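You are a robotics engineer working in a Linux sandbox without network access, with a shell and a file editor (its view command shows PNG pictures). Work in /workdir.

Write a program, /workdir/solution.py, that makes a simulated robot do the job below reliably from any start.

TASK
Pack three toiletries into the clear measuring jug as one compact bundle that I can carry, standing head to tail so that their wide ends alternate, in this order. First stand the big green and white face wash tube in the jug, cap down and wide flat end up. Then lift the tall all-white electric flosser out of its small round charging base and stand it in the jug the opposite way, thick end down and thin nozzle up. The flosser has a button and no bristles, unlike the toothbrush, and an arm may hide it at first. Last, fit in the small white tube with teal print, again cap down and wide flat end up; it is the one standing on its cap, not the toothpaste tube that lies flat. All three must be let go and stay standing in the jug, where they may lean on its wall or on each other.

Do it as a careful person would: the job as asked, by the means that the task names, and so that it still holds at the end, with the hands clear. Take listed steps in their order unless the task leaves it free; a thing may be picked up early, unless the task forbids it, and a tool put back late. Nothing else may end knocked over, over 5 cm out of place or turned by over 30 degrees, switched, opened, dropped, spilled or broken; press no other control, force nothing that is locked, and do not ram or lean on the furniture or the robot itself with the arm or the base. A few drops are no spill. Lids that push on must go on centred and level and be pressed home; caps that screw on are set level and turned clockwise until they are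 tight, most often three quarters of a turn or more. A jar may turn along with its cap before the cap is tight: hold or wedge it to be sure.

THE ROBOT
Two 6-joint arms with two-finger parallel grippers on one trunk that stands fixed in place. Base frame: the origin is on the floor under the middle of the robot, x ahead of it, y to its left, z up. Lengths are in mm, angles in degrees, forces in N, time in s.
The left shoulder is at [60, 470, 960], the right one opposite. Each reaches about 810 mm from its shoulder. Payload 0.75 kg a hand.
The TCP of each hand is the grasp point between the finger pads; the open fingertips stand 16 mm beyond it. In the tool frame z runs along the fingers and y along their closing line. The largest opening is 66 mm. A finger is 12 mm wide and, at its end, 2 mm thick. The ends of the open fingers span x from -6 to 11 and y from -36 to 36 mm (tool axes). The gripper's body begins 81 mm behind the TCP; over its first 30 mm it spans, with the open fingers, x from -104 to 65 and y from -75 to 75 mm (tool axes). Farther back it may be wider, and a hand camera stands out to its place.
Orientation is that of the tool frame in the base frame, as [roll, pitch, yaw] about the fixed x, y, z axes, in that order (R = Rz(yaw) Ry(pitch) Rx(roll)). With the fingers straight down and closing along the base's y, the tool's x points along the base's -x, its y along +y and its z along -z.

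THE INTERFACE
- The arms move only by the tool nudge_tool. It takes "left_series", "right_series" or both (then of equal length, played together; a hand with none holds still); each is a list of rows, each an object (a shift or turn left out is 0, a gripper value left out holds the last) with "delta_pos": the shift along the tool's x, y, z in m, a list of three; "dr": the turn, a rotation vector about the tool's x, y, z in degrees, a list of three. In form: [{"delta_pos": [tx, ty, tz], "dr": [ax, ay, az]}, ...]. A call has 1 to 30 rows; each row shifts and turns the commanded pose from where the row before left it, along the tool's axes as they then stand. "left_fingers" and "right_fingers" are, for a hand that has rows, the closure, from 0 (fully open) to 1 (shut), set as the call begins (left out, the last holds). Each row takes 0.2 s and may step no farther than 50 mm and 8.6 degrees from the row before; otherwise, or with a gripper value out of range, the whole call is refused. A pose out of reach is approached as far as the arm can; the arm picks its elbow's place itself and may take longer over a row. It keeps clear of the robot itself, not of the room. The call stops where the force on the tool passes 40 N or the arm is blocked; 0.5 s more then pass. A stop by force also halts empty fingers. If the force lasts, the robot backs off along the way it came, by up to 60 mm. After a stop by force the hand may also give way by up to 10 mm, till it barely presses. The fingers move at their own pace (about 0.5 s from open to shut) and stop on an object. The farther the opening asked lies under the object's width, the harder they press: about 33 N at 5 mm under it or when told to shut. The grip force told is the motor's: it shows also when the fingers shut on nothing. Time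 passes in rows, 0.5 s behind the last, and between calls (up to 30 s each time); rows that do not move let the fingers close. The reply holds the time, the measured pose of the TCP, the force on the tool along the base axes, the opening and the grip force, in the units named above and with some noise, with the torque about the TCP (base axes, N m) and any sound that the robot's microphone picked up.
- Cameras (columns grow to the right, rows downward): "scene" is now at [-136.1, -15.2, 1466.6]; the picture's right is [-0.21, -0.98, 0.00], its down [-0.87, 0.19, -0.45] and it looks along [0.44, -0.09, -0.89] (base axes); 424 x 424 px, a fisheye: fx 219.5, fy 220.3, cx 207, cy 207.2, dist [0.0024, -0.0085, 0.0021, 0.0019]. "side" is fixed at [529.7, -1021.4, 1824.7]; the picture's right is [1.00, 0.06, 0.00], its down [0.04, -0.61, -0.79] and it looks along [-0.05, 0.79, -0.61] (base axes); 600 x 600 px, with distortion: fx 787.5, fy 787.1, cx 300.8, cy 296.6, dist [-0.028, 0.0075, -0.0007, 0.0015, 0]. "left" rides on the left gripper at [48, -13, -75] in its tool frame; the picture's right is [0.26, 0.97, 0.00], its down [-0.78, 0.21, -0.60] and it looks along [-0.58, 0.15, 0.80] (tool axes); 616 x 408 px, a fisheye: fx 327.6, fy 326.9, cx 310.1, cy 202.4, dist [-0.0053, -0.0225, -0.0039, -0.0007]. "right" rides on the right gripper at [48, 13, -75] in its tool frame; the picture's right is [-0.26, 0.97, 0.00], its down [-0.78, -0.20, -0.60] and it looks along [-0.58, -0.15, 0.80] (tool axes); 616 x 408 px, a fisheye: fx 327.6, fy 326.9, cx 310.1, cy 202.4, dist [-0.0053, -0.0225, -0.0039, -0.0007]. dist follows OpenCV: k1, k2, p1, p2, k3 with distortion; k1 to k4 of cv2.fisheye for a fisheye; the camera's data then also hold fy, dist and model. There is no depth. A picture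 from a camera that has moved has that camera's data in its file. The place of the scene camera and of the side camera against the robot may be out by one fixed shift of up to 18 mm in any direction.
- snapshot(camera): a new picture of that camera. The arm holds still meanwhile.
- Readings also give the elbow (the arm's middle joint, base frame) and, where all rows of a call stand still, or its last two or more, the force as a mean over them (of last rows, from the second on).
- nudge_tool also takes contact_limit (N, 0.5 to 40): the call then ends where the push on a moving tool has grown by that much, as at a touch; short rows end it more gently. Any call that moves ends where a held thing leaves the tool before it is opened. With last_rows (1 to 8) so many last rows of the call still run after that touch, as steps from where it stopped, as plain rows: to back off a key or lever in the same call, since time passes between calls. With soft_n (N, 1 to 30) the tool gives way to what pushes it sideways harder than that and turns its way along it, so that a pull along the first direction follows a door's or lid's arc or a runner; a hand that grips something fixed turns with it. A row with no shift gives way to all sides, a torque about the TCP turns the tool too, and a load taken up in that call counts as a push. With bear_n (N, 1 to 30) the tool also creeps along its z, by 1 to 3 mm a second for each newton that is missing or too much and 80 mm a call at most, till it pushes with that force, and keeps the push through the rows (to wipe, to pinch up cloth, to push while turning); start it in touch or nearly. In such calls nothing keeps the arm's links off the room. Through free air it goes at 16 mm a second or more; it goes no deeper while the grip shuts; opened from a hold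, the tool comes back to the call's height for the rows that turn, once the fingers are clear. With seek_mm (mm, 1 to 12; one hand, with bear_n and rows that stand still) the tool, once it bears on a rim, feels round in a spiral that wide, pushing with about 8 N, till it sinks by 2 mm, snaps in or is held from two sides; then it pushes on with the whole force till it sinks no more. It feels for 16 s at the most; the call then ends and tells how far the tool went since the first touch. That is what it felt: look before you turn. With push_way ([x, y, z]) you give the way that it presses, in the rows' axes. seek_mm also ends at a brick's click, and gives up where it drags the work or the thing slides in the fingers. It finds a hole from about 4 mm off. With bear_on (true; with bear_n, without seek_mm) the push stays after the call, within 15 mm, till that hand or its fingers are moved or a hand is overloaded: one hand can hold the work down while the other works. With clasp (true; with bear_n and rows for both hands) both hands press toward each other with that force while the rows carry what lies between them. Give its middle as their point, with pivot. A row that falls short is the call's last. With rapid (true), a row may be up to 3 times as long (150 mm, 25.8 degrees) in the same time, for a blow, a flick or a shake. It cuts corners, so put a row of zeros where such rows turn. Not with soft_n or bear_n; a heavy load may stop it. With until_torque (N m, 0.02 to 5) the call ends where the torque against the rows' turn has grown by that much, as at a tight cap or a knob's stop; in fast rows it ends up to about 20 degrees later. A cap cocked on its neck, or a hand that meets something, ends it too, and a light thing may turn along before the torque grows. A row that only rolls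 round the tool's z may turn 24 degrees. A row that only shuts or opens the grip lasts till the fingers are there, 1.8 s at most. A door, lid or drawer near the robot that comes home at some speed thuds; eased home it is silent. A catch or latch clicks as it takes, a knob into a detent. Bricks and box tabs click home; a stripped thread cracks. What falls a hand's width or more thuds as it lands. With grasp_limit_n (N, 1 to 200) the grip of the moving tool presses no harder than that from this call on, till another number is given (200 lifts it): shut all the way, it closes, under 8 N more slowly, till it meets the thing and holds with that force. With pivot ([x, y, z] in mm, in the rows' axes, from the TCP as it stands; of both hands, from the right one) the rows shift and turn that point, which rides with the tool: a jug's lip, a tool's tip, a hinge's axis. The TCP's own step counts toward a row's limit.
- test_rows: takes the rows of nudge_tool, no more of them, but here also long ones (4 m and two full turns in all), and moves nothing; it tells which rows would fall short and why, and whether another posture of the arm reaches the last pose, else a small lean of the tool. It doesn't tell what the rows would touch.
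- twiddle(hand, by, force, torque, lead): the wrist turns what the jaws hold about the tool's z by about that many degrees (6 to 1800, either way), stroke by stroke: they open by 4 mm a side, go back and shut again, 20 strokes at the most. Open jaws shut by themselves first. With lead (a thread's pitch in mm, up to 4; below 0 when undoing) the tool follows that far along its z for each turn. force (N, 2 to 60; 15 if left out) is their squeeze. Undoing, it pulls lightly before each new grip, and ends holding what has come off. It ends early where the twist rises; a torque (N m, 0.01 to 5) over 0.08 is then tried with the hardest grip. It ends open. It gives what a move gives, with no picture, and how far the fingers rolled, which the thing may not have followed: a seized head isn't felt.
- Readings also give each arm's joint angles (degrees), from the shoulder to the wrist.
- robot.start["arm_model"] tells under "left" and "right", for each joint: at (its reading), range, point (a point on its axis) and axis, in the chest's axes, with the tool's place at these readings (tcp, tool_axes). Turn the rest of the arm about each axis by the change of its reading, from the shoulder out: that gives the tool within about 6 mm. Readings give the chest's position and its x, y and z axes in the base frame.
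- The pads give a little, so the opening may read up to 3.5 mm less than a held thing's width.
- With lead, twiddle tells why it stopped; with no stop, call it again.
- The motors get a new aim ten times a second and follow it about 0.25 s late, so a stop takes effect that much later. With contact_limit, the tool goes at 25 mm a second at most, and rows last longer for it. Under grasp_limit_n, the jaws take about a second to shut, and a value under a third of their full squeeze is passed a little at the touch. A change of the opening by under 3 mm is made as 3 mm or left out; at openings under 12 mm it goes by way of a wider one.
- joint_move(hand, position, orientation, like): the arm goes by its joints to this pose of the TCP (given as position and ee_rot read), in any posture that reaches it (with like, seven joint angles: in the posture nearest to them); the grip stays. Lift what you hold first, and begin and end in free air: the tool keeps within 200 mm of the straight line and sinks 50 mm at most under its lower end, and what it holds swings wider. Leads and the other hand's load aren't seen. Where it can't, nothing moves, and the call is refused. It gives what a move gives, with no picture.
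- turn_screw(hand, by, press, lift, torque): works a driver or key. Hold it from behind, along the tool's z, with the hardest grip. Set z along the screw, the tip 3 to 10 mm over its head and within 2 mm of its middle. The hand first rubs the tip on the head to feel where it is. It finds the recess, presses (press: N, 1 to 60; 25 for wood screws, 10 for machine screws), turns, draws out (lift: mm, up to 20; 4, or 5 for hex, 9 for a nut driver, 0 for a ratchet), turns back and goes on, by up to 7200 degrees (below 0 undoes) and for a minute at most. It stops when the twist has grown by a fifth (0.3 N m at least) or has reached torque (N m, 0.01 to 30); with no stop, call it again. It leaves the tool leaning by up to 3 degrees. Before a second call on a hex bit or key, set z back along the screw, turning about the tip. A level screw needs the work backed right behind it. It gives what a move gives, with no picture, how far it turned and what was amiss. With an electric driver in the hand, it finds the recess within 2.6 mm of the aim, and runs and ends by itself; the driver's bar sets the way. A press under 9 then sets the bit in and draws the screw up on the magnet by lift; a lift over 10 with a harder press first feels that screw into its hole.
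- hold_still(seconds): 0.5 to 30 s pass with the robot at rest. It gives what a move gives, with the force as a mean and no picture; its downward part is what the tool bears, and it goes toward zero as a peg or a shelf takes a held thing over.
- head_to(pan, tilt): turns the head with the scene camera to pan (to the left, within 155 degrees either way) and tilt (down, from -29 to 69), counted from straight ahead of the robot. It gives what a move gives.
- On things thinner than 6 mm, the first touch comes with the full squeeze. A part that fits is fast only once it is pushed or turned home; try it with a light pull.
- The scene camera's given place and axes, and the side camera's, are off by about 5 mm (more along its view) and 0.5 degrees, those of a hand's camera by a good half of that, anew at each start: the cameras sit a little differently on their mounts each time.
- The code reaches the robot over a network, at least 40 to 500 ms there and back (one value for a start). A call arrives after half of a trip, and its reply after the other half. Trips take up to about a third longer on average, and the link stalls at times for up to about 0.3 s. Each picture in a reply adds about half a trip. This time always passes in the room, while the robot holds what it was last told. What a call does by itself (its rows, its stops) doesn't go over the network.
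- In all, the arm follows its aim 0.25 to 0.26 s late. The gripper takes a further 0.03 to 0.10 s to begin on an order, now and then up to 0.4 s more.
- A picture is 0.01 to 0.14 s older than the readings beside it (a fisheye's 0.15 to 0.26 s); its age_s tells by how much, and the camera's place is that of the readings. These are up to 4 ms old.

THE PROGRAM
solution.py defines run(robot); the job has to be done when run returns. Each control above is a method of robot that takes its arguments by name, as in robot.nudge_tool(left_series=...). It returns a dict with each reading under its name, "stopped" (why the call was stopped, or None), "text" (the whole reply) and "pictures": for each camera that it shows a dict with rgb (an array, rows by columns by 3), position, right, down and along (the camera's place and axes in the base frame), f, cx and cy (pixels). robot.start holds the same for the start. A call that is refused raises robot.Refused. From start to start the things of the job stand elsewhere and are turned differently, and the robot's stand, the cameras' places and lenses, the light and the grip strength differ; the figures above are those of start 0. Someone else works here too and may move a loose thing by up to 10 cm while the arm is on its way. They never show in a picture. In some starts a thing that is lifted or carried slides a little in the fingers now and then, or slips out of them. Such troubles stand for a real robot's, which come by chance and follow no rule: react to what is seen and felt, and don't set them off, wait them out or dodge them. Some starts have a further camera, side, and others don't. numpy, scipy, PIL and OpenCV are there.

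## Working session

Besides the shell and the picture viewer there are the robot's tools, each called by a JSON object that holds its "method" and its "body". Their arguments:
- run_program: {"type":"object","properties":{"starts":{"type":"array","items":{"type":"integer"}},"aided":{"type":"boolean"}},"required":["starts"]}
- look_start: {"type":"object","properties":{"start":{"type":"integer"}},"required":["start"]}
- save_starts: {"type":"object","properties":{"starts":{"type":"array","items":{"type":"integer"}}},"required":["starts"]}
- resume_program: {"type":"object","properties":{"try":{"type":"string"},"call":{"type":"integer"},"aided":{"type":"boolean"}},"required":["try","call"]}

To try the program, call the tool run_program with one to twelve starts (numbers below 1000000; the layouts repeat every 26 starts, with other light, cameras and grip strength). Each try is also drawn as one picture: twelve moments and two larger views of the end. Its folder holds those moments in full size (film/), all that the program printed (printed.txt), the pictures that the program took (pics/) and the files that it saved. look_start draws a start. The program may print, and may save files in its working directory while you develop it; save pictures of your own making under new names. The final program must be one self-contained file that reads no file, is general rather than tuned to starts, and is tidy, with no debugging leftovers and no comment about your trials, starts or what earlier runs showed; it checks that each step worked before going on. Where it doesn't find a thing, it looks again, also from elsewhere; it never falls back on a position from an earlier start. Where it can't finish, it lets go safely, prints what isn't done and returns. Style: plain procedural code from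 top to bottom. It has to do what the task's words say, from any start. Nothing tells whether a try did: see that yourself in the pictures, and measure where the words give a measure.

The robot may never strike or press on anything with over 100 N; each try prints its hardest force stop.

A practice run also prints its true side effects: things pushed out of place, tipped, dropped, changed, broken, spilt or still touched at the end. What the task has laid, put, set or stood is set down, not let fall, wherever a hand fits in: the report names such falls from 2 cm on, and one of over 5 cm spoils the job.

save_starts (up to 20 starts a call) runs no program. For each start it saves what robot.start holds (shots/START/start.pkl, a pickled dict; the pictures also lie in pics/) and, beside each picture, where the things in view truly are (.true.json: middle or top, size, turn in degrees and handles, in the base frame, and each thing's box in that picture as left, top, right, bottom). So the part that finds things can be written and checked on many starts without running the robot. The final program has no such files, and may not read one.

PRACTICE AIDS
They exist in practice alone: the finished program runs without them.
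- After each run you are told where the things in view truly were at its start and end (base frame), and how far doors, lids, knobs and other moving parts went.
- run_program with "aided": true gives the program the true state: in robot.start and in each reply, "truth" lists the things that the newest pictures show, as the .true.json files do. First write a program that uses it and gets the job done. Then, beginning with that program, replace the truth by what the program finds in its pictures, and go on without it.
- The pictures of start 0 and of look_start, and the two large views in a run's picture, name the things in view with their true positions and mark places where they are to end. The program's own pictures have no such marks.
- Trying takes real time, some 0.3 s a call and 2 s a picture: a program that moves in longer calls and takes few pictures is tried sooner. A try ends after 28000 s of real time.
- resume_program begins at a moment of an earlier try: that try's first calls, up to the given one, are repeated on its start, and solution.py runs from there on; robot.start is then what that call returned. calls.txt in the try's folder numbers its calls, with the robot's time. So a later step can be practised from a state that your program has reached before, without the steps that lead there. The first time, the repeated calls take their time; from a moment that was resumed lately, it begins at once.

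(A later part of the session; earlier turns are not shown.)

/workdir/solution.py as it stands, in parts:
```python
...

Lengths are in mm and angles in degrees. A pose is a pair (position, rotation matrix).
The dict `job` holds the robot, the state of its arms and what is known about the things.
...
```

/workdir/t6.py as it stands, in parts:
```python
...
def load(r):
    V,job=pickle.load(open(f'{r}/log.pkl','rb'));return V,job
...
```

View /workdir/v/end030.png

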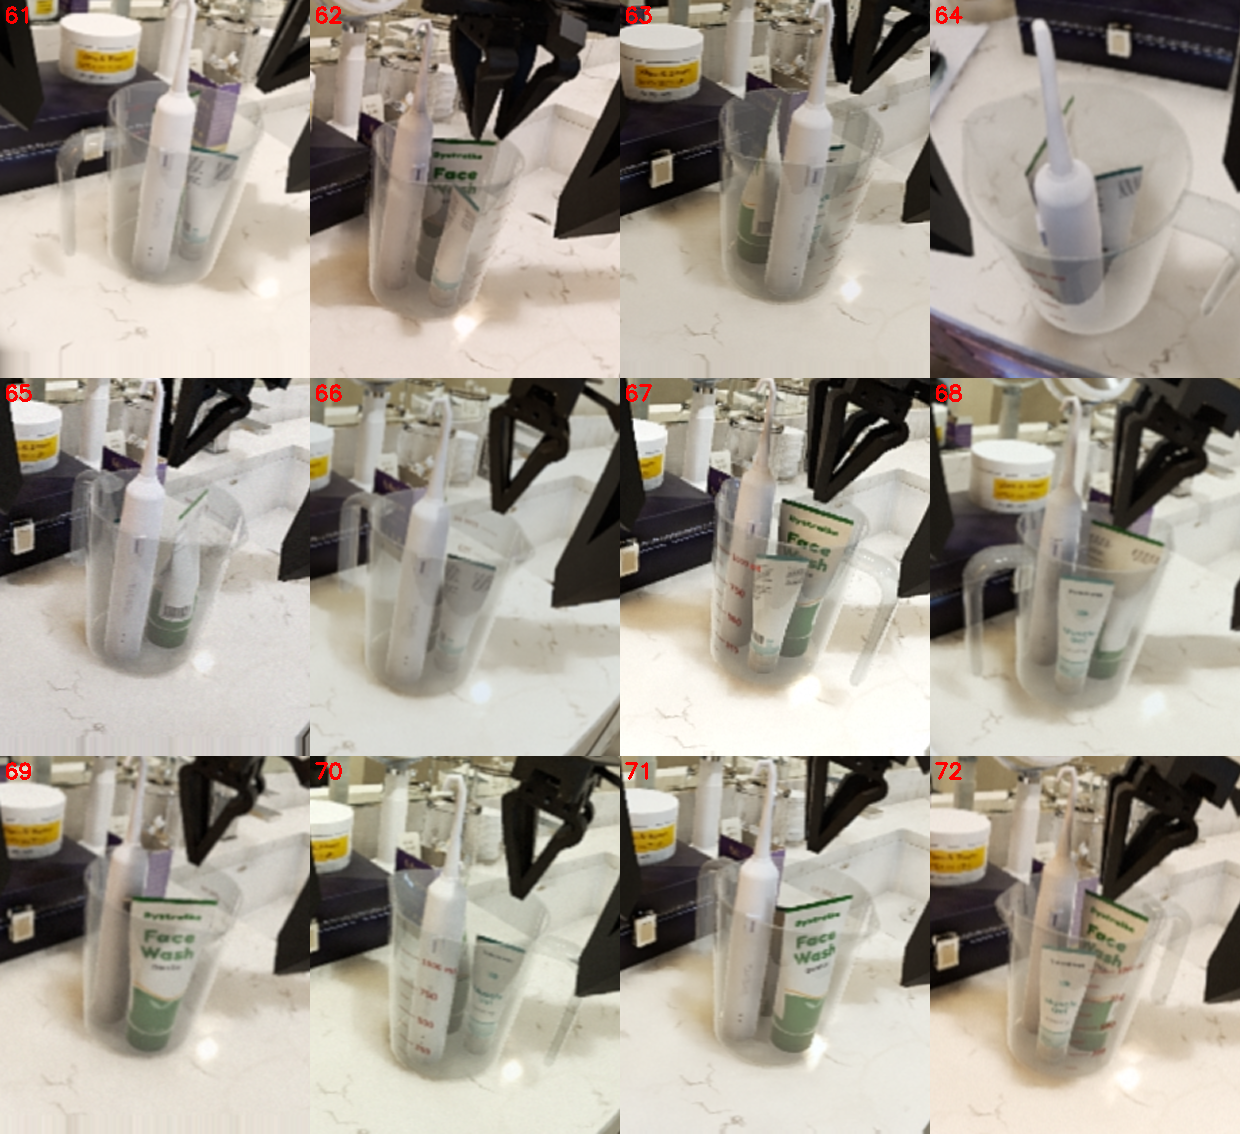

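View /workdir/runs/030_start62/film.png

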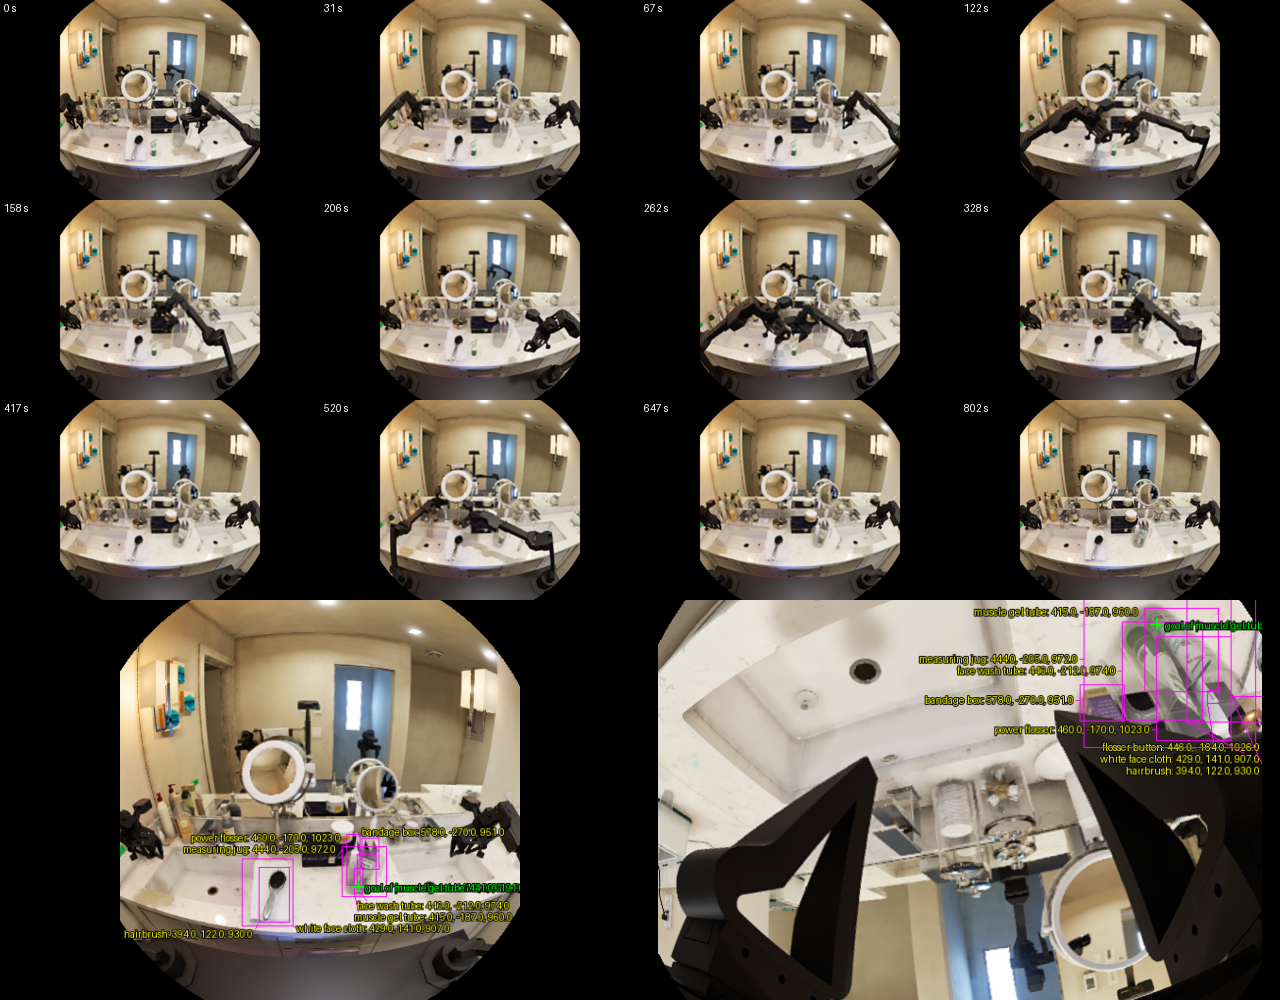

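```bash
cd /workdir && cat > endm.py <<'E'
# endm.py RUN out.png start:x,y ... : last picture of each try, cropped round the jug
import glob,json,cv2,sys,numpy as np
from PIL import Image
tiles=[]
for a in sys.argv[3:]:
    s,xy=a.split(':');x,y=map(float,xy.split(','));col=[]
    for p in sorted(glob.glob(f'runs/{sys.argv[1]}_start{s}/pics/*.png'))[-2:]:
        im=np.array(Image.open(p).convert('RGB'));c=json.load(open(p[:-4]+'.json'))
        v=np.array([c['right'],c['down'],c['along']])@(np.array([x,y,995.])-c['position'])
        u=v[:2]/np.hypot(*v[:2])*np.arctan2(np.hypot(*v[:2]),v[2])*c['f']+[c['cx'],c['cy']]
        t=cv2.getRectSubPix(im,(200,240),(float(u[0]),float(u[1])))[::-1,::-1].copy();cv2.putText(t,s,(4,20),0,0.6,(255,0,0),2);col.append(t)
    tiles.append(np.vstack(col))
while len(tiles)%6: tiles.append(0*tiles[0])
Image.fromarray(np.vstack([np.hstack(tiles[i:i+6]) for i in range(0,len(tiles),6)])).save(sys.argv[2])
E
python3 endm.py 030 v/end030b.png 61:478,36 65:410,-41 66:451,-57 69:474,-101 70:450,-64 71:410,-140; md5sum solution.py
```

```text
27ee83ac1d48a5dcd406c203655c4f36  solution.py
```

View /workdir/v/end030b.png

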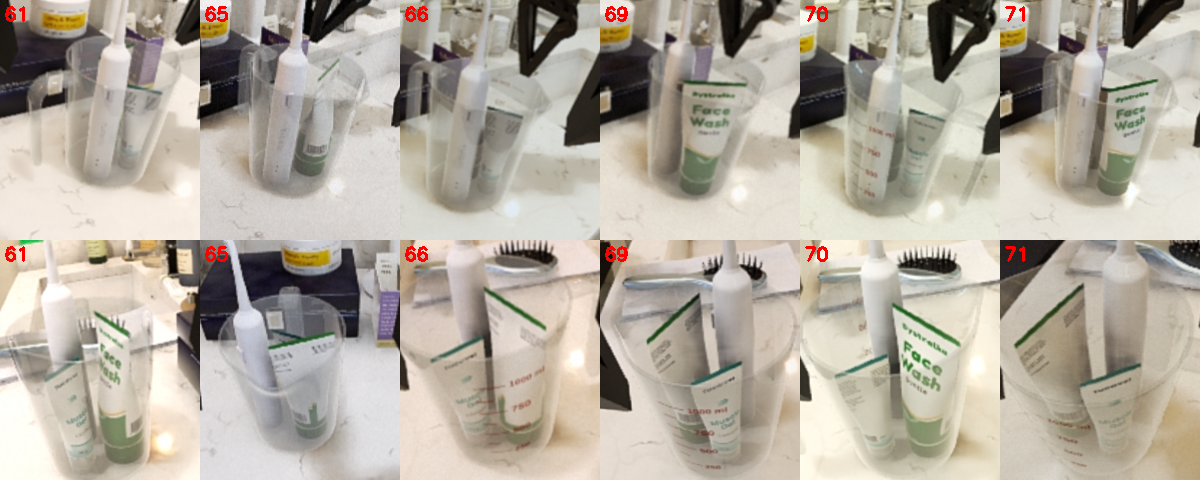

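{"method": "run_program", "body": {"starts": [73,74,75,76,77,78,79,80,81,82,83,84]}}

```text
start 73: the program ran to its end; ended at 356 s after 135 calls; force stops 0; side effects: none; picture: runs/031_start73/film.png
truly, at the start (base frame, mm): face wash tube middle [372.0, -9.0, 970.0], turned -101.0 degrees; jug top [381.0, -165.0, 904.0], turned 5.0 degrees; power flosser middle [728.0, 266.0, 1036.0], turned -78.0 degrees; muscle gel tube middle [440.0, -332.0, 956.0], turned 31.0 degrees; measuring jug middle [396.0, -164.0, 972.0], turned 5.0 degrees; hairbrush middle [394.0, 122.0, 930.0], turned -7.0 degrees; white face cloth middle [429.0, 140.0, 907.0], its own corners [[286.0, 48.0, 905.0], [290.0, 52.0, 910.0], [589.0, 86.0, 908.0], [586.0, 89.0, 903.0]], 50% lying open; box clasp middle [552.0, -102.0, 944.0], turned to -0.0 degrees (shut 0.0, open 80.0); bandage box middle [578.0, -270.0, 951.0], turned -90.0 degrees; wrapped bandage middle [583.0, -269.0, 944.0], its own corners [[541.0, -254.0, 902.0], [541.0, -284.0, 902.0], [612.0, -284.0, 996.0], [612.0, -254.0, 996.0]], 68% lying open; wrapped bandage middle [589.0, -271.0, 949.0], its own corners [[552.0, -256.0, 902.0], [552.0, -286.0, 902.0], [615.0, -286.0, 1004.0], [615.0, -256.0, 1004.0]], 60% lying open; wrapped bandage middle [595.0, -269.0, 954.0], its own corners [[564.0, -254.0, 902.0], [564.0, -284.0, 902.0], [617.0, -284.0, 1010.0], [617.0, -254.0, 1010.0]], 49% lying open; wrapped bandage middle [599.0, -271.0, 957.0], its own corners [[572.0, -256.0, 902.0], [572.0, -286.0, 902.0], [618.0, -286.0, 1014.0], [618.0, -256.0, 1014.0]], 45% lying open; wrapped bandage middle [601.0, -269.0, 958.0], its own corners [[579.0, -254.0, 902.0], [579.0, -284.0, 902.0], [619.0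, -284.0, 1017.0], [619.0, -254.0, 1017.0]], 42% lying open; tub lid middle [657.0, -154.0, 1038.0], turned -72.0 degrees; body butter tub middle [657.0, -154.0, 1012.0], turned -72.0 degrees
truly, at the end (base frame, mm): face wash tube middle [402.0, -150.0, 974.0], turned -96.0 degrees; jug top [380.0, -162.0, 904.0], turned 2.0 degrees; power flosser middle [371.0, -184.0, 1023.0], turned -131.0 degrees; muscle gel tube middle [364.0, -144.0, 960.0], turned -36.0 degrees; flosser button middle [360.0, -175.0, 1026.0], slid to -0.0 (shut 0.0, open 2.0); measuring jug middle [394.0, -162.0, 972.0], turned 2.0 degrees; bandage box middle [578.0, -270.0, 951.0], turned -90.0 degrees; wrapped bandage middle [583.0, -269.0, 944.0], its own corners [[541.0, -254.0, 902.0], [541.0, -284.0, 902.0], [612.0, -284.0, 996.0], [612.0, -254.0, 996.0]], 68% lying open; wrapped bandage middle [589.0, -271.0, 949.0], its own corners [[552.0, -256.0, 902.0], [552.0, -286.0, 902.0], [615.0, -286.0, 1004.0], [615.0, -256.0, 1004.0]], 60% lying open; wrapped bandage middle [595.0, -269.0, 954.0], its own corners [[564.0, -254.0, 902.0], [564.0, -284.0, 902.0], [617.0, -284.0, 1010.0], [617.0, -254.0, 1010.0]], 49% lying open; wrapped bandage middle [599.0, -271.0, 957.0], its own corners [[572.0, -256.0, 902.0], [572.0, -286.0, 902.0], [618.0, -286.0, 1014.0], [618.0, -256.0, 1014.0]], 45% lying open; wrapped bandage middle [601.0, -269.0, 958.0], its own corners [[579.0, -254.0, 902.0], [579.0, -284.0, 902.0], [619.0, -284.0, 1017.0], [619.0, -254.0, 1017.0]], 42% lying open; white face cloth middle [429.0, 140.0, 907.0], its own corners [[286.0, 48.0, 905.0], [290.0, 52.0, 910.0], [589.0, 86.0, 908.0], [586.0, 89.0, 903.0]], 50% lying open; hairbrush middle [394.0, 122.0, 930.0], turned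 -7.0 degrees; white mirror head middle [708.0, -308.0, 1197.0], turned to 17.1 degrees (shut -15.0, open 35.0)
truly, parts that move: box clasp turns from 0 (shut) to 80 (open) degrees: -0 at the start, -0 to -0 on the way, -0 at the end; mirror light knob turns from 0 (shut) to 90 (open) degrees: 0 at the start, 0 to 0 on the way, 0 at the end; lighted mirror head turns from -10 (shut) to 32 (open) degrees: 29.6 at the start, 29.6 to 29.6 on the way, 29.6 at the end; top vanity drawer slides from 0 (shut) to 380 (open) mm: 0 at the start, 0 to 0 on the way, 0 at the end; jewelry box lid turns from 0 (shut) to 92 (open) degrees: -0 at the start, -0 to -0 on the way, -0 at the end; soap pump slides from 0 (shut) to 12 (open) mm: -0 at the start, -0 to -0 on the way, -0 at the end; corner tap lever turns from 0 (shut) to 24 (open) degrees: -0 at the start, -0 to -0 on the way, -0 at the end; flosser button slides from 0 (shut) to 2 (open) mm: -0 at the start, -0 to -0 on the way, -0 at the end
All three stand in the jug.

start 74: the program ran to its end; ended at 349 s after 132 calls; force stops 0; side effects: none; picture: runs/031_start74/film.png
truly, at the start (base frame, mm): face wash tube middle [378.0, 13.0, 970.0], turned -141.0 degrees; jug top [512.0, -45.0, 904.0], turned 102.0 degrees; power flosser middle [778.0, 316.0, 1036.0], turned -78.0 degrees; muscle gel tube middle [523.0, -175.0, 956.0], turned -137.0 degrees; measuring jug middle [509.0, -31.0, 972.0], turned 102.0 degrees; hairbrush middle [444.0, 172.0, 930.0], turned -7.0 degrees; white face cloth middle [479.0, 190.0, 907.0], its own corners [[336.0, 98.0, 905.0], [340.0, 102.0, 910.0], [639.0, 136.0, 908.0], [636.0, 139.0, 903.0]], 50% lying open; box clasp middle [602.0, -52.0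, 944.0], turned to -0.0 degrees (shut 0.0, open 80.0); bandage box middle [628.0, -220.0, 951.0], turned -90.0 degrees; wrapped bandage middle [633.0, -219.0, 944.0], its own corners [[591.0, -204.0, 902.0], [591.0, -234.0, 902.0], [662.0, -234.0, 996.0], [662.0, -204.0, 996.0]], 68% lying open; wrapped bandage middle [639.0, -221.0, 949.0], its own corners [[602.0, -206.0, 902.0], [602.0, -236.0, 902.0], [665.0, -236.0, 1004.0], [665.0, -206.0, 1004.0]], 60% lying open; wrapped bandage middle [645.0, -219.0, 954.0], its own corners [[614.0, -204.0, 902.0], [614.0, -234.0, 902.0], [667.0, -234.0, 1010.0], [667.0, -204.0, 1010.0]], 49% lying open; tub lid middle [707.0, -104.0, 1038.0], turned -72.0 degrees; wrapped bandage middle [649.0, -221.0, 957.0], its own corners [[622.0, -206.0, 902.0], [622.0, -236.0, 902.0], [668.0, -236.0, 1014.0], [668.0, -206.0, 1014.0]], 45% lying open
truly, at the end (base frame, mm): face wash tube middle [489.0, -55.0, 974.0], turned -147.0 degrees; jug top [512.0, -45.0, 904.0], turned 103.0 degrees; power flosser middle [515.0, -20.0, 1023.0], turned -130.0 degrees; muscle gel tube middle [541.0, -59.0, 960.0], turned -144.0 degrees; white face cloth middle [479.0, 190.0, 907.0], its own corners [[336.0, 98.0, 905.0], [340.0, 102.0, 910.0], [639.0, 136.0, 908.0], [636.0, 139.0, 903.0]], 50% lying open; hairbrush middle [444.0, 172.0, 930.0], turned -7.0 degrees
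truly, parts that move: box clasp turns from 0 (shut) to 80 (open) degrees: -0 at the start, -0 to -0 on the way, -0 at the end; jewelry box lid turns from 0 (shut) to 92 (open) degrees: -0 at the start, -0 to -0 on the way, -0 at the end; top vanity drawer slides from 0 (shut) to 380 (open) mm: 0 at the start, 0 to 0 on the way, 0 at the end; mirror light knob turns from 0 (shut) to 90 (open) degrees: 0 at the start, 0 to 0 on the way, 0 at the end; lighted mirror head turns from -10 (shut) to 32 (open) degrees: 29.6 at the start, 29.6 to 29.6 on the way, 29.6 at the end; flosser button slides from 0 (shut) to 2 (open) mm: -0 at the start, -0 to -0 on the way, -0 at the end; soap pump slides from 0 (shut) to 12 (open) mm: -0 at the start, -0 to -0 on the way, -0 at the end; corner tap lever turns from 0 (shut) to 24 (open) degrees: -0 at the start, -0 to -0 on the way, -0 at the end
All three stand in the jug.

start 75: the program ran to its end; ended at 348 s after 136 calls; force stops 0; side effects: none; picture: runs/031_start75/film.png
truly, at the start (base frame, mm): face wash tube middle [343.0, 107.0, 970.0], turned 41.0 degrees; jug top [462.0, 93.0, 904.0], turned -93.0 degrees; power flosser middle [728.0, 466.0, 1036.0], turned -78.0 degrees; muscle gel tube middle [375.0, -135.0, 956.0], turned 113.0 degrees; measuring jug middle [461.0, 78.0, 972.0], turned -93.0 degrees; hairbrush middle [394.0, 322.0, 930.0], turned -7.0 degrees; white face cloth middle [429.0, 341.0, 907.0], its own corners [[286.0, 248.0, 905.0], [290.0, 252.0, 910.0], [589.0, 286.0, 908.0], [586.0, 289.0, 903.0]], 50% lying open; box clasp middle [552.0, 98.0, 944.0], turned to -0.0 degrees (shut 0.0, open 80.0); jewelry box lid middle [634.0, 99.0, 973.0], turned to -0.0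 degrees (shut 0.0, open 92.0); tub lid middle [657.0, 46.0, 1038.0], turned -72.0 degrees; mirror light knob middle [631.0, 342.0, 955.0], turned to 0.0 degrees (shut 0.0, open 90.0); lighted mirror head middle [677.0, 329.0, 1282.0], turned to 29.6 degrees (shut -10.0, open 32.0); body butter tub middle [657.0, 46.0, 1012.0], turned -72.0 degrees; main tap lever middle [701.0, -434.0, 1010.0], turned to -0.0 degrees (shut 0.0, open 24.0); top vanity drawer middle [447.0, 120.0, 771.0], slid to 0.0 (shut 0.0, open 380.0); jewelry box middle [631.0, 99.0, 925.0], turned -89.0 degrees
truly, at the end (base frame, mm): face wash tube middle [437.0, 95.0, 974.0], turned -69.0 degrees; jug top [462.0, 94.0, 904.0], turned -92.0 degrees; power flosser middle [472.0, 67.0, 1023.0], turned -87.0 degrees; muscle gel tube middle [482.0, 113.0, 960.0], turned 169.0 degrees; hairbrush middle [394.0, 322.0, 930.0], turned -7.0 degrees; white face cloth middle [429.0, 341.0, 907.0], its own corners [[286.0, 248.0, 905.0], [290.0, 252.0, 910.0], [589.0, 286.0, 908.0], [586.0, 289.0, 903.0]], 50% lying open; lighted mirror head middle [677.0, 329.0, 1282.0], turned to 29.6 degrees (shut -10.0, open 32.0); mirror light knob middle [631.0, 342.0, 955.0], turned to 0.0 degrees (shut 0.0, open 90.0); flosser button middle [458.0, 67.0, 1026.0], slid to -0.0 (shut 0.0, open 2.0)
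truly, parts that move: box clasp turns from 0 (shut) to 80 (open) degrees: -0 at the start, -0 to -0 on the way, -0 at the end; jewelry box lid turns from 0 (shut) to 92 (open) degrees: -0 at the start, -0 to -0 on the way, -0 at the end; mirror light knob turns from 0 (shut) to 90 (open) degrees: 0 at the start, 0 to 0 on the way, 0 at the end; lighted mirror head turns from -10 (shut) to 32 (open) degrees: 29.6 at the start, 29.6 to 29.6 on the way, 29.6 at the end; main tap lever turns from 0 (shut) to 24 (open) degrees: -0 at the start, -0 to -0 on the way, -0 at the end; top vanity drawer slides from 0 (shut) to 380 (open) mm: 0 at the start, 0 to 0 on the way, 0 at the end; flosser button slides from 0 (shut) to 2 (open) mm: -0 at the start, -0 to -0 on the way, -0 at the end; soap pump slides from 0 (shut) to 12 (open) mm: -0 at the start, -0 to -0 on the way, -0 at the end
All three stand in the jug.

start 76: the program ran to its end; ended at 460 s after 170 calls; force stops 0; side effects: none; picture: runs/031_start76/film.png
truly, at the start (base frame, mm): face wash tube middle [345.0, 148.0, 970.0], turned 178.0 degrees; jug top [324.0, -52.0, 904.0], turned 92.0 degrees; power flosser middle [728.0, 416.0, 1036.0], turned -78.0 degrees; muscle gel tube middle [265.0, -180.0, 956.0], turned -162.0 degrees; hairbrush middle [394.0, 272.0, 930.0], turned -7.0 degrees; white face cloth middle [429.0, 291.0, 907.0], its own corners [[286.0, 198.0, 905.0], [290.0, 202.0, 910.0], [589.0, 236.0, 908.0], [586.0, 239.0, 903.0]], 50% lying open; measuring jug middle [323.0, -37.0, 972.0], turned 92.0 degrees; box clasp middle [552.0, 48.0, 944.0], turned to -0.0 degrees (shut 0.0, open 80.0); mirror light knob middle [631.0, 292.0, 955.0], turned to 0.0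 degrees (shut 0.0, open 90.0); lighted mirror head middle [677.0, 279.0, 1282.0], turned to 29.6 degrees (shut -10.0, open 32.0); jewelry box lid middle [634.0, 49.0, 973.0], turned to -0.0 degrees (shut 0.0, open 92.0); main tap lever middle [701.0, -484.0, 1010.0], turned to -0.0 degrees (shut 0.0, open 24.0); tub lid middle [657.0, -4.0, 1038.0], turned -72.0 degrees; lighted make-up mirror middle [677.0, 279.0, 1096.0], turned -95.0 degrees; top vanity drawer middle [447.0, 70.0, 771.0], slid to 0.0 (shut 0.0, open 380.0); tall pad jar lid middle [734.0, -390.0, 1081.0], turned -90.0 degrees
truly, at the end (base frame, mm): face wash tube middle [313.0, -70.0, 974.0], turned 98.0 degrees; jug top [325.0, -53.0, 904.0], turned 93.0 degrees; power flosser middle [322.0, -22.0, 1023.0], turned -156.0 degrees; muscle gel tube middle [352.0, -51.0, 960.0], turned -114.0 degrees; hairbrush middle [394.0, 272.0, 930.0], turned -7.0 degrees; white face cloth middle [429.0, 291.0, 907.0], its own corners [[286.0, 198.0, 905.0], [290.0, 202.0, 910.0], [589.0, 236.0, 908.0], [586.0, 239.0, 903.0]], 50% lying open; lighted mirror head middle [677.0, 279.0, 1282.0], turned to 29.6 degrees (shut -10.0, open 32.0); mirror light knob middle [631.0, 292.0, 955.0], turned to 0.0 degrees (shut 0.0, open 90.0)
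truly, parts that move: box clasp turns from 0 (shut) to 80 (open) degrees: -0 at the start, -0 to -0 on the way, -0 at the end; mirror light knob turns from 0 (shut) to 90 (open) degrees: 0 at the start, 0 to 0 on the way, 0 at the end; lighted mirror head turns from -10 (shut) to 32 (open) degrees: 29.6 at the start, 29.6 to 29.6 on the way, 29.6 at the end; jewelry box lid turns from 0 (shut) to 92 (open) degrees: -0 at the start, -0 to -0 on the way, -0 at the end; main tap lever turns from 0 (shut) to 24 (open) degrees: -0 at the start, -0 to -0 on the way, -0 at the end; top vanity drawer slides from 0 (shut) to 380 (open) mm: 0 at the start, 0 to 0 on the way, 0 at the end; flosser button slides from 0 (shut) to 2 (open) mm: -0 at the start, -0 to -0 on the way, -0 at the end; soap pump slides from 0 (shut) to 12 (open) mm: -0 at the start, -0 to -0 on the way, -0 at the end
Setback with the face wash: it has slipped out of the fingers
All three stand in the jug.

start 77: the program ran to its end; ended at 334 s after 134 calls; force stops 0; side effects: none; picture: runs/031_start77/film.png
truly, at the start (base frame, mm): face wash tube middle [343.0, 75.0, 970.0], turned 178.0 degrees; jug top [409.0, -59.0, 904.0], turned 12.0 degrees; power flosser middle [728.0, 366.0, 1036.0], turned -78.0 degrees; muscle gel tube middle [265.0, -43.0, 956.0], turned 49.0 degrees; hairbrush middle [394.0, 222.0, 930.0], turned -7.0 degrees; white face cloth middle [429.0, 241.0, 907.0], its own corners [[286.0, 148.0, 905.0], [290.0, 152.0, 910.0], [589.0, 186.0, 908.0], [586.0, 189.0, 903.0]], 50% lying open; measuring jug middle [423.0, -56.0, 972.0], turned 12.0 degrees; lighted mirror head middle [677.0, 229.0, 1282.0], turned to 29.6 degrees (shut -10.0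, open 32.0); box clasp middle [552.0, -2.0, 944.0], turned to -0.0 degrees (shut 0.0, open 80.0); mirror light knob middle [631.0, 242.0, 955.0], turned to 0.0 degrees (shut 0.0, open 90.0); main tap lever middle [701.0, -534.0, 1010.0], turned to -0.0 degrees (shut 0.0, open 24.0); lighted make-up mirror middle [677.0, 229.0, 1096.0], turned -95.0 degrees; jewelry box lid middle [634.0, -1.0, 973.0], turned to -0.0 degrees (shut 0.0, open 92.0); tall pad jar lid middle [734.0, -440.0, 1081.0], turned -90.0 degrees
truly, at the end (base frame, mm): face wash tube middle [432.0, -56.0, 974.0], turned 131.0 degrees; jug top [409.0, -58.0, 904.0], turned 11.0 degrees; power flosser middle [387.0, -41.0, 1023.0], turned -148.0 degrees; muscle gel tube middle [405.0, -91.0, 960.0], turned 69.0 degrees; white face cloth middle [429.0, 241.0, 907.0], its own corners [[286.0, 148.0, 905.0], [290.0, 152.0, 910.0], [589.0, 186.0, 908.0], [586.0, 189.0, 903.0]], 50% lying open; hairbrush middle [394.0, 222.0, 930.0], turned -7.0 degrees
truly, parts that move: lighted mirror head turns from -10 (shut) to 32 (open) degrees: 29.6 at the start, 29.6 to 29.6 on the way, 29.6 at the end; box clasp turns from 0 (shut) to 80 (open) degrees: -0 at the start, -0 to -0 on the way, -0 at the end; mirror light knob turns from 0 (shut) to 90 (open) degrees: 0 at the start, 0 to 0 on the way, 0 at the end; main tap lever turns from 0 (shut) to 24 (open) degrees: -0 at the start, -0 to -0 on the way, -0 at the end; jewelry box lid turns from 0 (shut) to 92 (open) degrees: -0 at the start, -0 to -0 on the way, -0 at the end; top vanity drawer slides from 0 (shut) to 380 (open) mm: 0 at the start, 0 to 0 on the way, 0 at the end; soap pump slides from 0 (shut) to 12 (open) mm: -0 at the start, -0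 to -0 on the way, -0 at the end; flosser button slides from 0 (shut) to 2 (open) mm: -0 at the start, -0 to -0 on the way, -0 at the end
All three stand in the jug.

start 78: the program ran to its end; ended at 352 s after 138 calls; force stops 0; side effects: none; picture: runs/031_start78/film.png
truly, at the start (base frame, mm): face wash tube middle [416.0, 7.0, 970.0], turned -170.0 degrees; jug top [378.0, -138.0, 904.0], turned -84.0 degrees; power flosser middle [778.0, 316.0, 1036.0], turned -78.0 degrees; muscle gel tube middle [410.0, -314.0, 956.0], turned 122.0 degrees; measuring jug middle [380.0, -153.0, 972.0], turned -84.0 degrees; hairbrush middle [444.0, 172.0, 930.0], turned -7.0 degrees; white face cloth middle [479.0, 190.0, 907.0], its own corners [[336.0, 98.0, 905.0], [340.0, 102.0, 910.0], [639.0, 136.0, 908.0], [636.0, 139.0, 903.0]], 50% lying open; box clasp middle [602.0, -52.0, 944.0], turned to -0.0 degrees (shut 0.0, open 80.0); bandage box middle [628.0, -220.0, 951.0], turned -90.0 degrees; wrapped bandage middle [633.0, -219.0, 944.0], its own corners [[591.0, -204.0, 902.0], [591.0, -234.0, 902.0], [662.0, -234.0, 996.0], [662.0, -204.0, 996.0]], 68% lying open; wrapped bandage middle [639.0, -221.0, 949.0], its own corners [[602.0, -206.0, 902.0], [602.0, -236.0, 902.0], [665.0, -236.0, 1004.0], [665.0, -206.0, 1004.0]], 60% lying open; wrapped bandage middle [645.0, -219.0, 954.0], its own corners [[614.0, -204.0, 902.0], [614.0, -234.0, 902.0], [667.0, -234.0, 1010.0], [667.0, -204.0, 1010.0]], 49% lying open; wrapped bandage middle [649.0, -221.0, 957.0], its own corners [[622.0, -206.0, 902.0], [622.0, -236.0, 902.0], [668.0, -236.0, 1014.0], [668.0, -206.0, 1014.0]], 45% lying open
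truly, at the end (base frame, mm): face wash tube middle [363.0, -152.0, 974.0], turned 145.0 degrees; jug top [378.0, -138.0, 904.0], turned -84.0 degrees; power flosser middle [402.0, -148.0, 1023.0], turned -128.0 degrees; muscle gel tube middle [381.0, -113.0, 960.0], turned -4.0 degrees; flosser button middle [390.0, -139.0, 1026.0], slid to -0.0 (shut 0.0, open 2.0); measuring jug middle [380.0, -153.0, 972.0], turned -84.0 degrees; white face cloth middle [479.0, 190.0, 907.0], its own corners [[336.0, 98.0, 905.0], [340.0, 102.0, 910.0], [639.0, 136.0, 908.0], [636.0, 139.0, 903.0]], 50% lying open; hairbrush middle [444.0, 172.0, 930.0], turned -7.0 degrees
truly, parts that move: box clasp turns from 0 (shut) to 80 (open) degrees: -0 at the start, -0 to -0 on the way, -0 at the end; top vanity drawer slides from 0 (shut) to 380 (open) mm: 0 at the start, 0 to 0 on the way, 0 at the end; mirror light knob turns from 0 (shut) to 90 (open) degrees: 0 at the start, 0 to 0 on the way, 0 at the end; lighted mirror head turns from -10 (shut) to 32 (open) degrees: 29.6 at the start, 29.6 to 29.6 on the way, 29.6 at the end; flosser button slides from 0 (shut) to 2 (open) mm: -0 at the start, -0 to -0 on the way, -0 at the end; soap pump slides from 0 (shut) to 12 (open) mm: -0 at the start, -0 to -0 on the way, -0 at the end; corner tap lever turns from 0 (shut) to 24 (open) degrees: -0 at the start, -0 to -0 on the way, -0 at the end; white mirror head turns from -15 (shut) to 35 (open) degrees: 17.1 at the start, 17.1 to 17.1 on the way, 17.1 at the end
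All three stand in the jug.

start 79: the program ran to its end; ended at 342 s after 140 calls; force stops 1, the hardest at 40 N; side effects: none; picture: runs/031_start79/film.png
truly, at the start (base frame, mm): face wash tube middle [423.0, 55.0, 970.0], turned -137.0 degrees; jug top [475.0, -133.0, 904.0], turned -76.0 degrees; power flosser middle [778.0, 316.0, 1036.0], turned -78.0 degrees; muscle gel tube middle [354.0, -123.0, 956.0], turned 62.0 degrees; measuring jug middle [478.0, -147.0, 972.0], turned -76.0 degrees; hairbrush middle [444.0, 172.0, 930.0], turned -7.0 degrees; white face cloth middle [479.0, 190.0, 907.0], its own corners [[336.0, 98.0, 905.0], [340.0, 102.0, 910.0], [639.0, 136.0, 908.0], [636.0, 139.0, 903.0]], 50% lying open; box clasp middle [602.0, -52.0, 944.0], turned to -0.0 degrees (shut 0.0, open 80.0); bandage box middle [628.0, -220.0, 951.0], turned -90.0 degrees; wrapped bandage middle [633.0, -219.0, 944.0], its own corners [[591.0, -204.0, 902.0], [591.0, -234.0, 902.0], [662.0, -234.0, 996.0], [662.0, -204.0, 996.0]], 68% lying open; wrapped bandage middle [639.0, -221.0, 949.0], its own corners [[602.0, -206.0, 902.0], [602.0, -236.0, 902.0], [665.0, -236.0, 1004.0], [665.0, -206.0, 1004.0]], 60% lying open; wrapped bandage middle [645.0, -219.0, 954.0], its own corners [[614.0, -204.0, 902.0], [614.0, -234.0, 902.0], [667.0, -234.0, 1010.0], [667.0, -204.0, 1010.0]], 49% lying open
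truly, at the end (base frame, mm): face wash tube middle [463.0, -151.0, 974.0], turned -172.0 degrees; jug top [472.0, -132.0, 904.0], turned -78.0 degrees; power flosser middle [501.0, -127.0, 1023.0], turned -119.0 degrees; muscle gel tube middle [464.0, -107.0, 960.0], turned 37.0 degrees; white face cloth middle [479.0, 190.0, 907.0], its own corners [[336.0, 98.0, 905.0], [340.0, 102.0, 910.0], [639.0, 136.0, 908.0], [636.0, 139.0, 903.0]], 50% lying open; hairbrush middle [444.0, 172.0, 930.0], turned -7.0 degrees; flosser button middle [488.0, -120.0, 1026.0], slid to -0.0 (shut 0.0, open 2.0); measuring jug middle [475.0, -146.0, 972.0], turned -78.0 degrees
truly, parts that move: box clasp turns from 0 (shut) to 80 (open) degrees: -0 at the start, -0 to -0 on the way, -0 at the end; top vanity drawer slides from 0 (shut) to 380 (open) mm: 0 at the start, 0 to 0 on the way, 0 at the end; mirror light knob turns from 0 (shut) to 90 (open) degrees: 0 at the start, 0 to 0 on the way, 0 at the end; lighted mirror head turns from -10 (shut) to 32 (open) degrees: 29.6 at the start, 29.6 to 29.6 on the way, 29.6 at the end; flosser button slides from 0 (shut) to 2 (open) mm: -0 at the start, -0 to -0 on the way, -0 at the end; soap pump slides from 0 (shut) to 12 (open) mm: -0 at the start, -0 to -0 on the way, -0 at the end; corner tap lever turns from 0 (shut) to 24 (open) degrees: -0 at the start, -0 to -0 on the way, -0 at the end; white mirror head turns from -15 (shut) to 35 (open) degrees: 17.1 at the start, 17.1 to 17.1 on the way, 17.1 at the end
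All three stand in the jug.

start 80: the program ran to its end; ended at 319 s after 133 calls; force stops 0; side effects: none; picture: runs/031_start80/film.png
truly, at the start (base frame, mm): face wash tube middle [330.0, -20.0, 970.0], turned -90.0 degrees; jug top [441.0, -115.0, 904.0], turned -79.0 degrees; power flosser middle [728.0, 266.0, 1036.0], turned -78.0 degrees; muscle gel tube middle [448.0, -271.0, 956.0], turned 45.0 degrees; measuring jug middle [444.0, -129.0, 972.0], turned -79.0 degrees; hairbrush middle [394.0, 122.0, 930.0], turned -7.0 degrees; white face cloth middle [429.0, 141.0, 907.0], its own corners [[286.0, 48.0, 905.0], [290.0, 52.0, 910.0], [589.0, 86.0, 908.0], [586.0, 89.0, 903.0]], 50% lying open; box clasp middle [552.0, -102.0, 944.0], turned to -0.0 degrees (shut 0.0, open 80.0); tub lid middle [657.0, -154.0, 1038.0], turned -72.0 degrees; bandage box middle [578.0, -270.0, 951.0], turned -90.0 degrees; jewelry box lid middle [634.0, -101.0, 973.0], turned to -0.0 degrees (shut 0.0, open 92.0); wrapped bandage middle [583.0, -269.0, 944.0], its own corners [[541.0, -254.0, 902.0], [541.0, -284.0, 902.0], [612.0, -284.0, 996.0], [612.0, -254.0, 996.0]], 68% lying open; mirror light knob middle [631.0, 142.0, 955.0], turned to 0.0 degrees (shut 0.0, open 90.0); wrapped bandage middle [589.0, -271.0, 949.0], its own corners [[552.0, -256.0, 902.0], [552.0, -286.0, 902.0], [615.0, -286.0, 1004.0], [615.0, -256.0, 1004.0]], 60% lying open; wrapped bandage middle [595.0, -269.0, 954.0], its own corners [[564.0, -254.0, 902.0], [564.0, -284.0, 902.0], [617.0, -284.0, 1010.0], [617.0, -254.0, 1010.0]], 49% lying open; body butter tub middle [657.0, -154.0, 1012.0], turned -72.0 degrees
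truly, at the end (base frame, mm): face wash tube middle [429.0, -137.0, 974.0], turned -168.0 degrees; jug top [438.0, -114.0, 904.0], turned -81.0 degrees; power flosser middle [465.0, -109.0, 1023.0], turned -157.0 degrees; muscle gel tube middle [425.0, -93.0, 960.0], turned 36.0 degrees; bandage box middle [578.0, -270.0, 951.0], turned -90.0 degrees; measuring jug middle [440.0, -129.0, 972.0], turned -81.0 degrees; wrapped bandage middle [583.0, -269.0, 944.0], its own corners [[541.0, -254.0, 902.0], [541.0, -284.0, 902.0], [612.0, -284.0, 996.0], [612.0, -254.0, 996.0]], 68% lying open; wrapped bandage middle [589.0, -271.0, 949.0], its own corners [[552.0, -256.0, 902.0], [552.0, -286.0, 902.0], [615.0, -286.0, 1004.0], [615.0, -256.0, 1004.0]], 60% lying open; flosser button middle [459.0, -95.0, 1026.0], slid to -0.0 (shut 0.0, open 2.0); wrapped bandage middle [595.0, -269.0, 954.0], its own corners [[564.0, -254.0, 902.0], [564.0, -284.0, 902.0], [617.0, -284.0, 1010.0], [617.0, -254.0, 1010.0]], 49% lying open; white face cloth middle [429.0, 141.0, 907.0], its own corners [[286.0, 48.0, 905.0], [290.0, 52.0, 910.0], [589.0, 86.0, 908.0], [586.0, 89.0, 903.0]], 50% lying open; hairbrush middle [394.0, 122.0, 930.0], turned -7.0 degrees; white mirror head middle [708.0, -308.0, 1197.0], turned to 17.1 degrees (shut -15.0, open 35.0)
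truly, parts that move: box clasp turns from 0 (shut) to 80 (open) degrees: -0 at the start, -0 to -0 on the way, -0 at the end; jewelry box lid turns from 0 (shut) to 92 (open) degrees: -0 at the start, -0 to -0 on the way, -0 at the end; mirror light knob turns from 0 (shut) to 90 (open) degrees: 0 at the start, 0 to 0 on the way, 0 at the end; lighted mirror head turns from -10 (shut) to 32 (open) degrees: 29.6 at the start, 29.6 to 29.6 on the way, 29.6 at the end; top vanity drawer slides from 0 (shut) to 380 (open) mm: 0 at the start, 0 to 0 on the way, 0 at the end; flosser button slides from 0 (shut) to 2 (open) mm: -0 at the start, -0 to -0 on the way, -0 at the end; soap pump slides from 0 (shut) to 12 (open) mm: -0 at the start, -0 to -0 on the way, -0 at the end; corner tap lever turns from 0 (shut) to 24 (open) degrees: -0 at the start, -0 to -0 on the way, -0 at the end
All three stand in the jug.

start 81: the program ran to its end; ended at 675 s after 242 calls; force stops 0; side effects: none; picture: runs/031_start81/film.png
truly, at the start (base frame, mm): face wash tube middle [386.0, 174.0, 970.0], turned 178.0 degrees; jug top [437.0, 22.0, 904.0], turned -170.0 degrees; power flosser middle [778.0, 466.0, 1036.0], turned -78.0 degrees; muscle gel tube middle [312.0, -162.0, 956.0], turned -47.0 degrees; measuring jug middle [423.0, 19.0, 972.0], turned -170.0 degrees; hairbrush middle [444.0, 322.0, 930.0], turned -7.0 degrees; white face cloth middle [479.0, 341.0, 907.0], its own corners [[336.0, 248.0, 905.0], [340.0, 252.0, 910.0], [639.0, 286.0, 908.0], [636.0, 289.0, 903.0]], 50% lying open; box clasp middle [602.0, 98.0, 944.0], turned to -0.0 degrees (shut 0.0, open 80.0)
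truly, at the end (base frame, mm): face wash tube middle [419.0, 10.0, 974.0], turned 96.0 degrees; jug top [441.0, 19.0, 904.0], turned -175.0 degrees; power flosser middle [442.0, 42.0, 1023.0], turned -164.0 degrees; muscle gel tube middle [469.0, 9.0, 960.0], turned -142.0 degrees; hairbrush middle [444.0, 322.0, 930.0], turned -7.0 degrees; white face cloth middle [479.0, 341.0, 907.0], its own corners [[336.0, 248.0, 905.0], [340.0, 252.0, 910.0], [639.0, 286.0, 908.0], [636.0, 289.0, 903.0]], 50% lying open; flosser button middle [438.0, 56.0, 1026.0], slid to -0.0 (shut 0.0, open 2.0)
truly, parts that move: box clasp turns from 0 (shut) to 80 (open) degrees: -0 at the start, -0 to -0 on the way, -0 at the end; mirror light knob turns from 0 (shut) to 90 (open) degrees: 0 at the start, 0 to 0 on the way, 0 at the end; lighted mirror head turns from -10 (shut) to 32 (open) degrees: 29.6 at the start, 29.6 to 29.6 on the way, 29.6 at the end; jewelry box lid turns from 0 (shut) to 92 (open) degrees: -0 at the start, -0 to -0 on the way, -0 at the end; flosser button slides from 0 (shut) to 2 (open) mm: -0 at the start, -0 to -0 on the way, -0 at the end; soap pump slides from 0 (shut) to 12 (open) mm: -0 at the start, -0 to -0 on the way, -0 at the end; main tap lever turns from 0 (shut) to 24 (open) degrees: -0 at the start, -0 to -0 on the way, -0 at the end; top vanity drawer slides from 0 (shut) to 380 (open) mm: 0 at the start, 0 to 0 on the way, 0 at the end
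Setback with the face wash: it has slipped out of the fingers
Setback with the face wash: it has slipped out of the fingers
All three stand in the jug.

start 82: the program ran to its end; ended at 365 s after 133 calls; force stops 0; side effects: none; picture: runs/031_start82/film.png
truly, at the start (base frame, mm): face wash tube middle [405.0, 39.0, 970.0], turned 119.0 degrees; jug top [470.0, -101.0, 904.0], turned 16.0 degrees; power flosser middle [778.0, 316.0, 1036.0], turned -78.0 degrees; muscle gel tube middle [440.0, -294.0, 956.0], turned -138.0 degrees; measuring jug middle [484.0, -97.0, 972.0], turned 16.0 degrees; hairbrush middle [444.0, 172.0, 930.0], turned -7.0 degrees; white face cloth middle [479.0, 190.0, 907.0], its own corners [[336.0, 98.0, 905.0], [340.0, 102.0, 910.0], [639.0, 136.0, 908.0], [636.0, 139.0, 903.0]], 50% lying open; box clasp middle [602.0, -52.0, 944.0], turned to -0.0 degrees (shut 0.0, open 80.0); bandage box middle [628.0, -220.0, 951.0], turned -90.0 degrees; wrapped bandage middle [633.0, -219.0, 944.0], its own corners [[591.0, -204.0, 902.0], [591.0, -234.0, 902.0], [662.0, -234.0, 996.0], [662.0, -204.0, 996.0]], 68% lying open; wrapped bandage middle [639.0, -221.0, 949.0], its own corners [[602.0, -206.0, 902.0], [602.0, -236.0, 902.0], [665.0, -236.0, 1004.0], [665.0, -206.0, 1004.0]], 60% lying open; wrapped bandage middle [645.0, -219.0, 954.0], its own corners [[614.0, -204.0, 902.0], [614.0, -234.0, 902.0], [667.0, -234.0, 1010.0], [667.0, -204.0, 1010.0]], 49% lying open; wrapped bandage middle [649.0, -221.0, 957.0], its own corners [[622.0, -206.0, 902.0], [622.0, -236.0, 902.0], [668.0, -236.0, 1014.0], [668.0, -206.0, 1014.0]], 45% lying open
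truly, at the end (base frame, mm): face wash tube middle [490.0, -112.0, 974.0], turned 125.0 degrees; jug top [468.0, -99.0, 904.0], turned 13.0 degrees; power flosser middle [469.0, -71.0, 1023.0], turned -111.0 degrees; muscle gel tube middle [444.0, -120.0, 960.0], turned -157.0 degrees; white face cloth middle [479.0, 190.0, 907.0], its own corners [[336.0, 98.0, 905.0], [340.0, 102.0, 910.0], [639.0, 136.0, 908.0], [636.0, 139.0, 903.0]], 50% lying open; hairbrush middle [444.0, 172.0, 930.0], turned -7.0 degrees; flosser button middle [456.0, -65.0, 1026.0], slid to -0.0 (shut 0.0, open 2.0)
truly, parts that move: box clasp turns from 0 (shut) to 80 (open) degrees: -0 at the start, -0 to -0 on the way, -0 at the end; top vanity drawer slides from 0 (shut) to 380 (open) mm: 0 at the start, 0 to 0 on the way, 0 at the end; mirror light knob turns from 0 (shut) to 90 (open) degrees: 0 at the start, 0 to 0 on the way, 0 at the end; lighted mirror head turns from -10 (shut) to 32 (open) degrees: 29.6 at the start, 29.6 to 29.6 on the way, 29.6 at the end; flosser button slides from 0 (shut) to 2 (open) mm: -0 at the start, -0 to -0 on the way, -0 at the end; soap pump slides from 0 (shut) to 12 (open) mm: -0 at the start, -0 to -0 on the way, -0 at the end; corner tap lever turns from 0 (shut) to 24 (open) degrees: -0 at the start, -0 to -0 on the way, -0 at the end; white mirror head turns from -15 (shut) to 35 (open) degrees: 17.1 at the start, 17.1 to 17.1 on the way, 17.1 at the end
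All three stand in the jug.

start 83: the program ran to its end; ended at 511 s after 170 calls; force stops 0; side effects: none; picture: runs/031_start83/film.png
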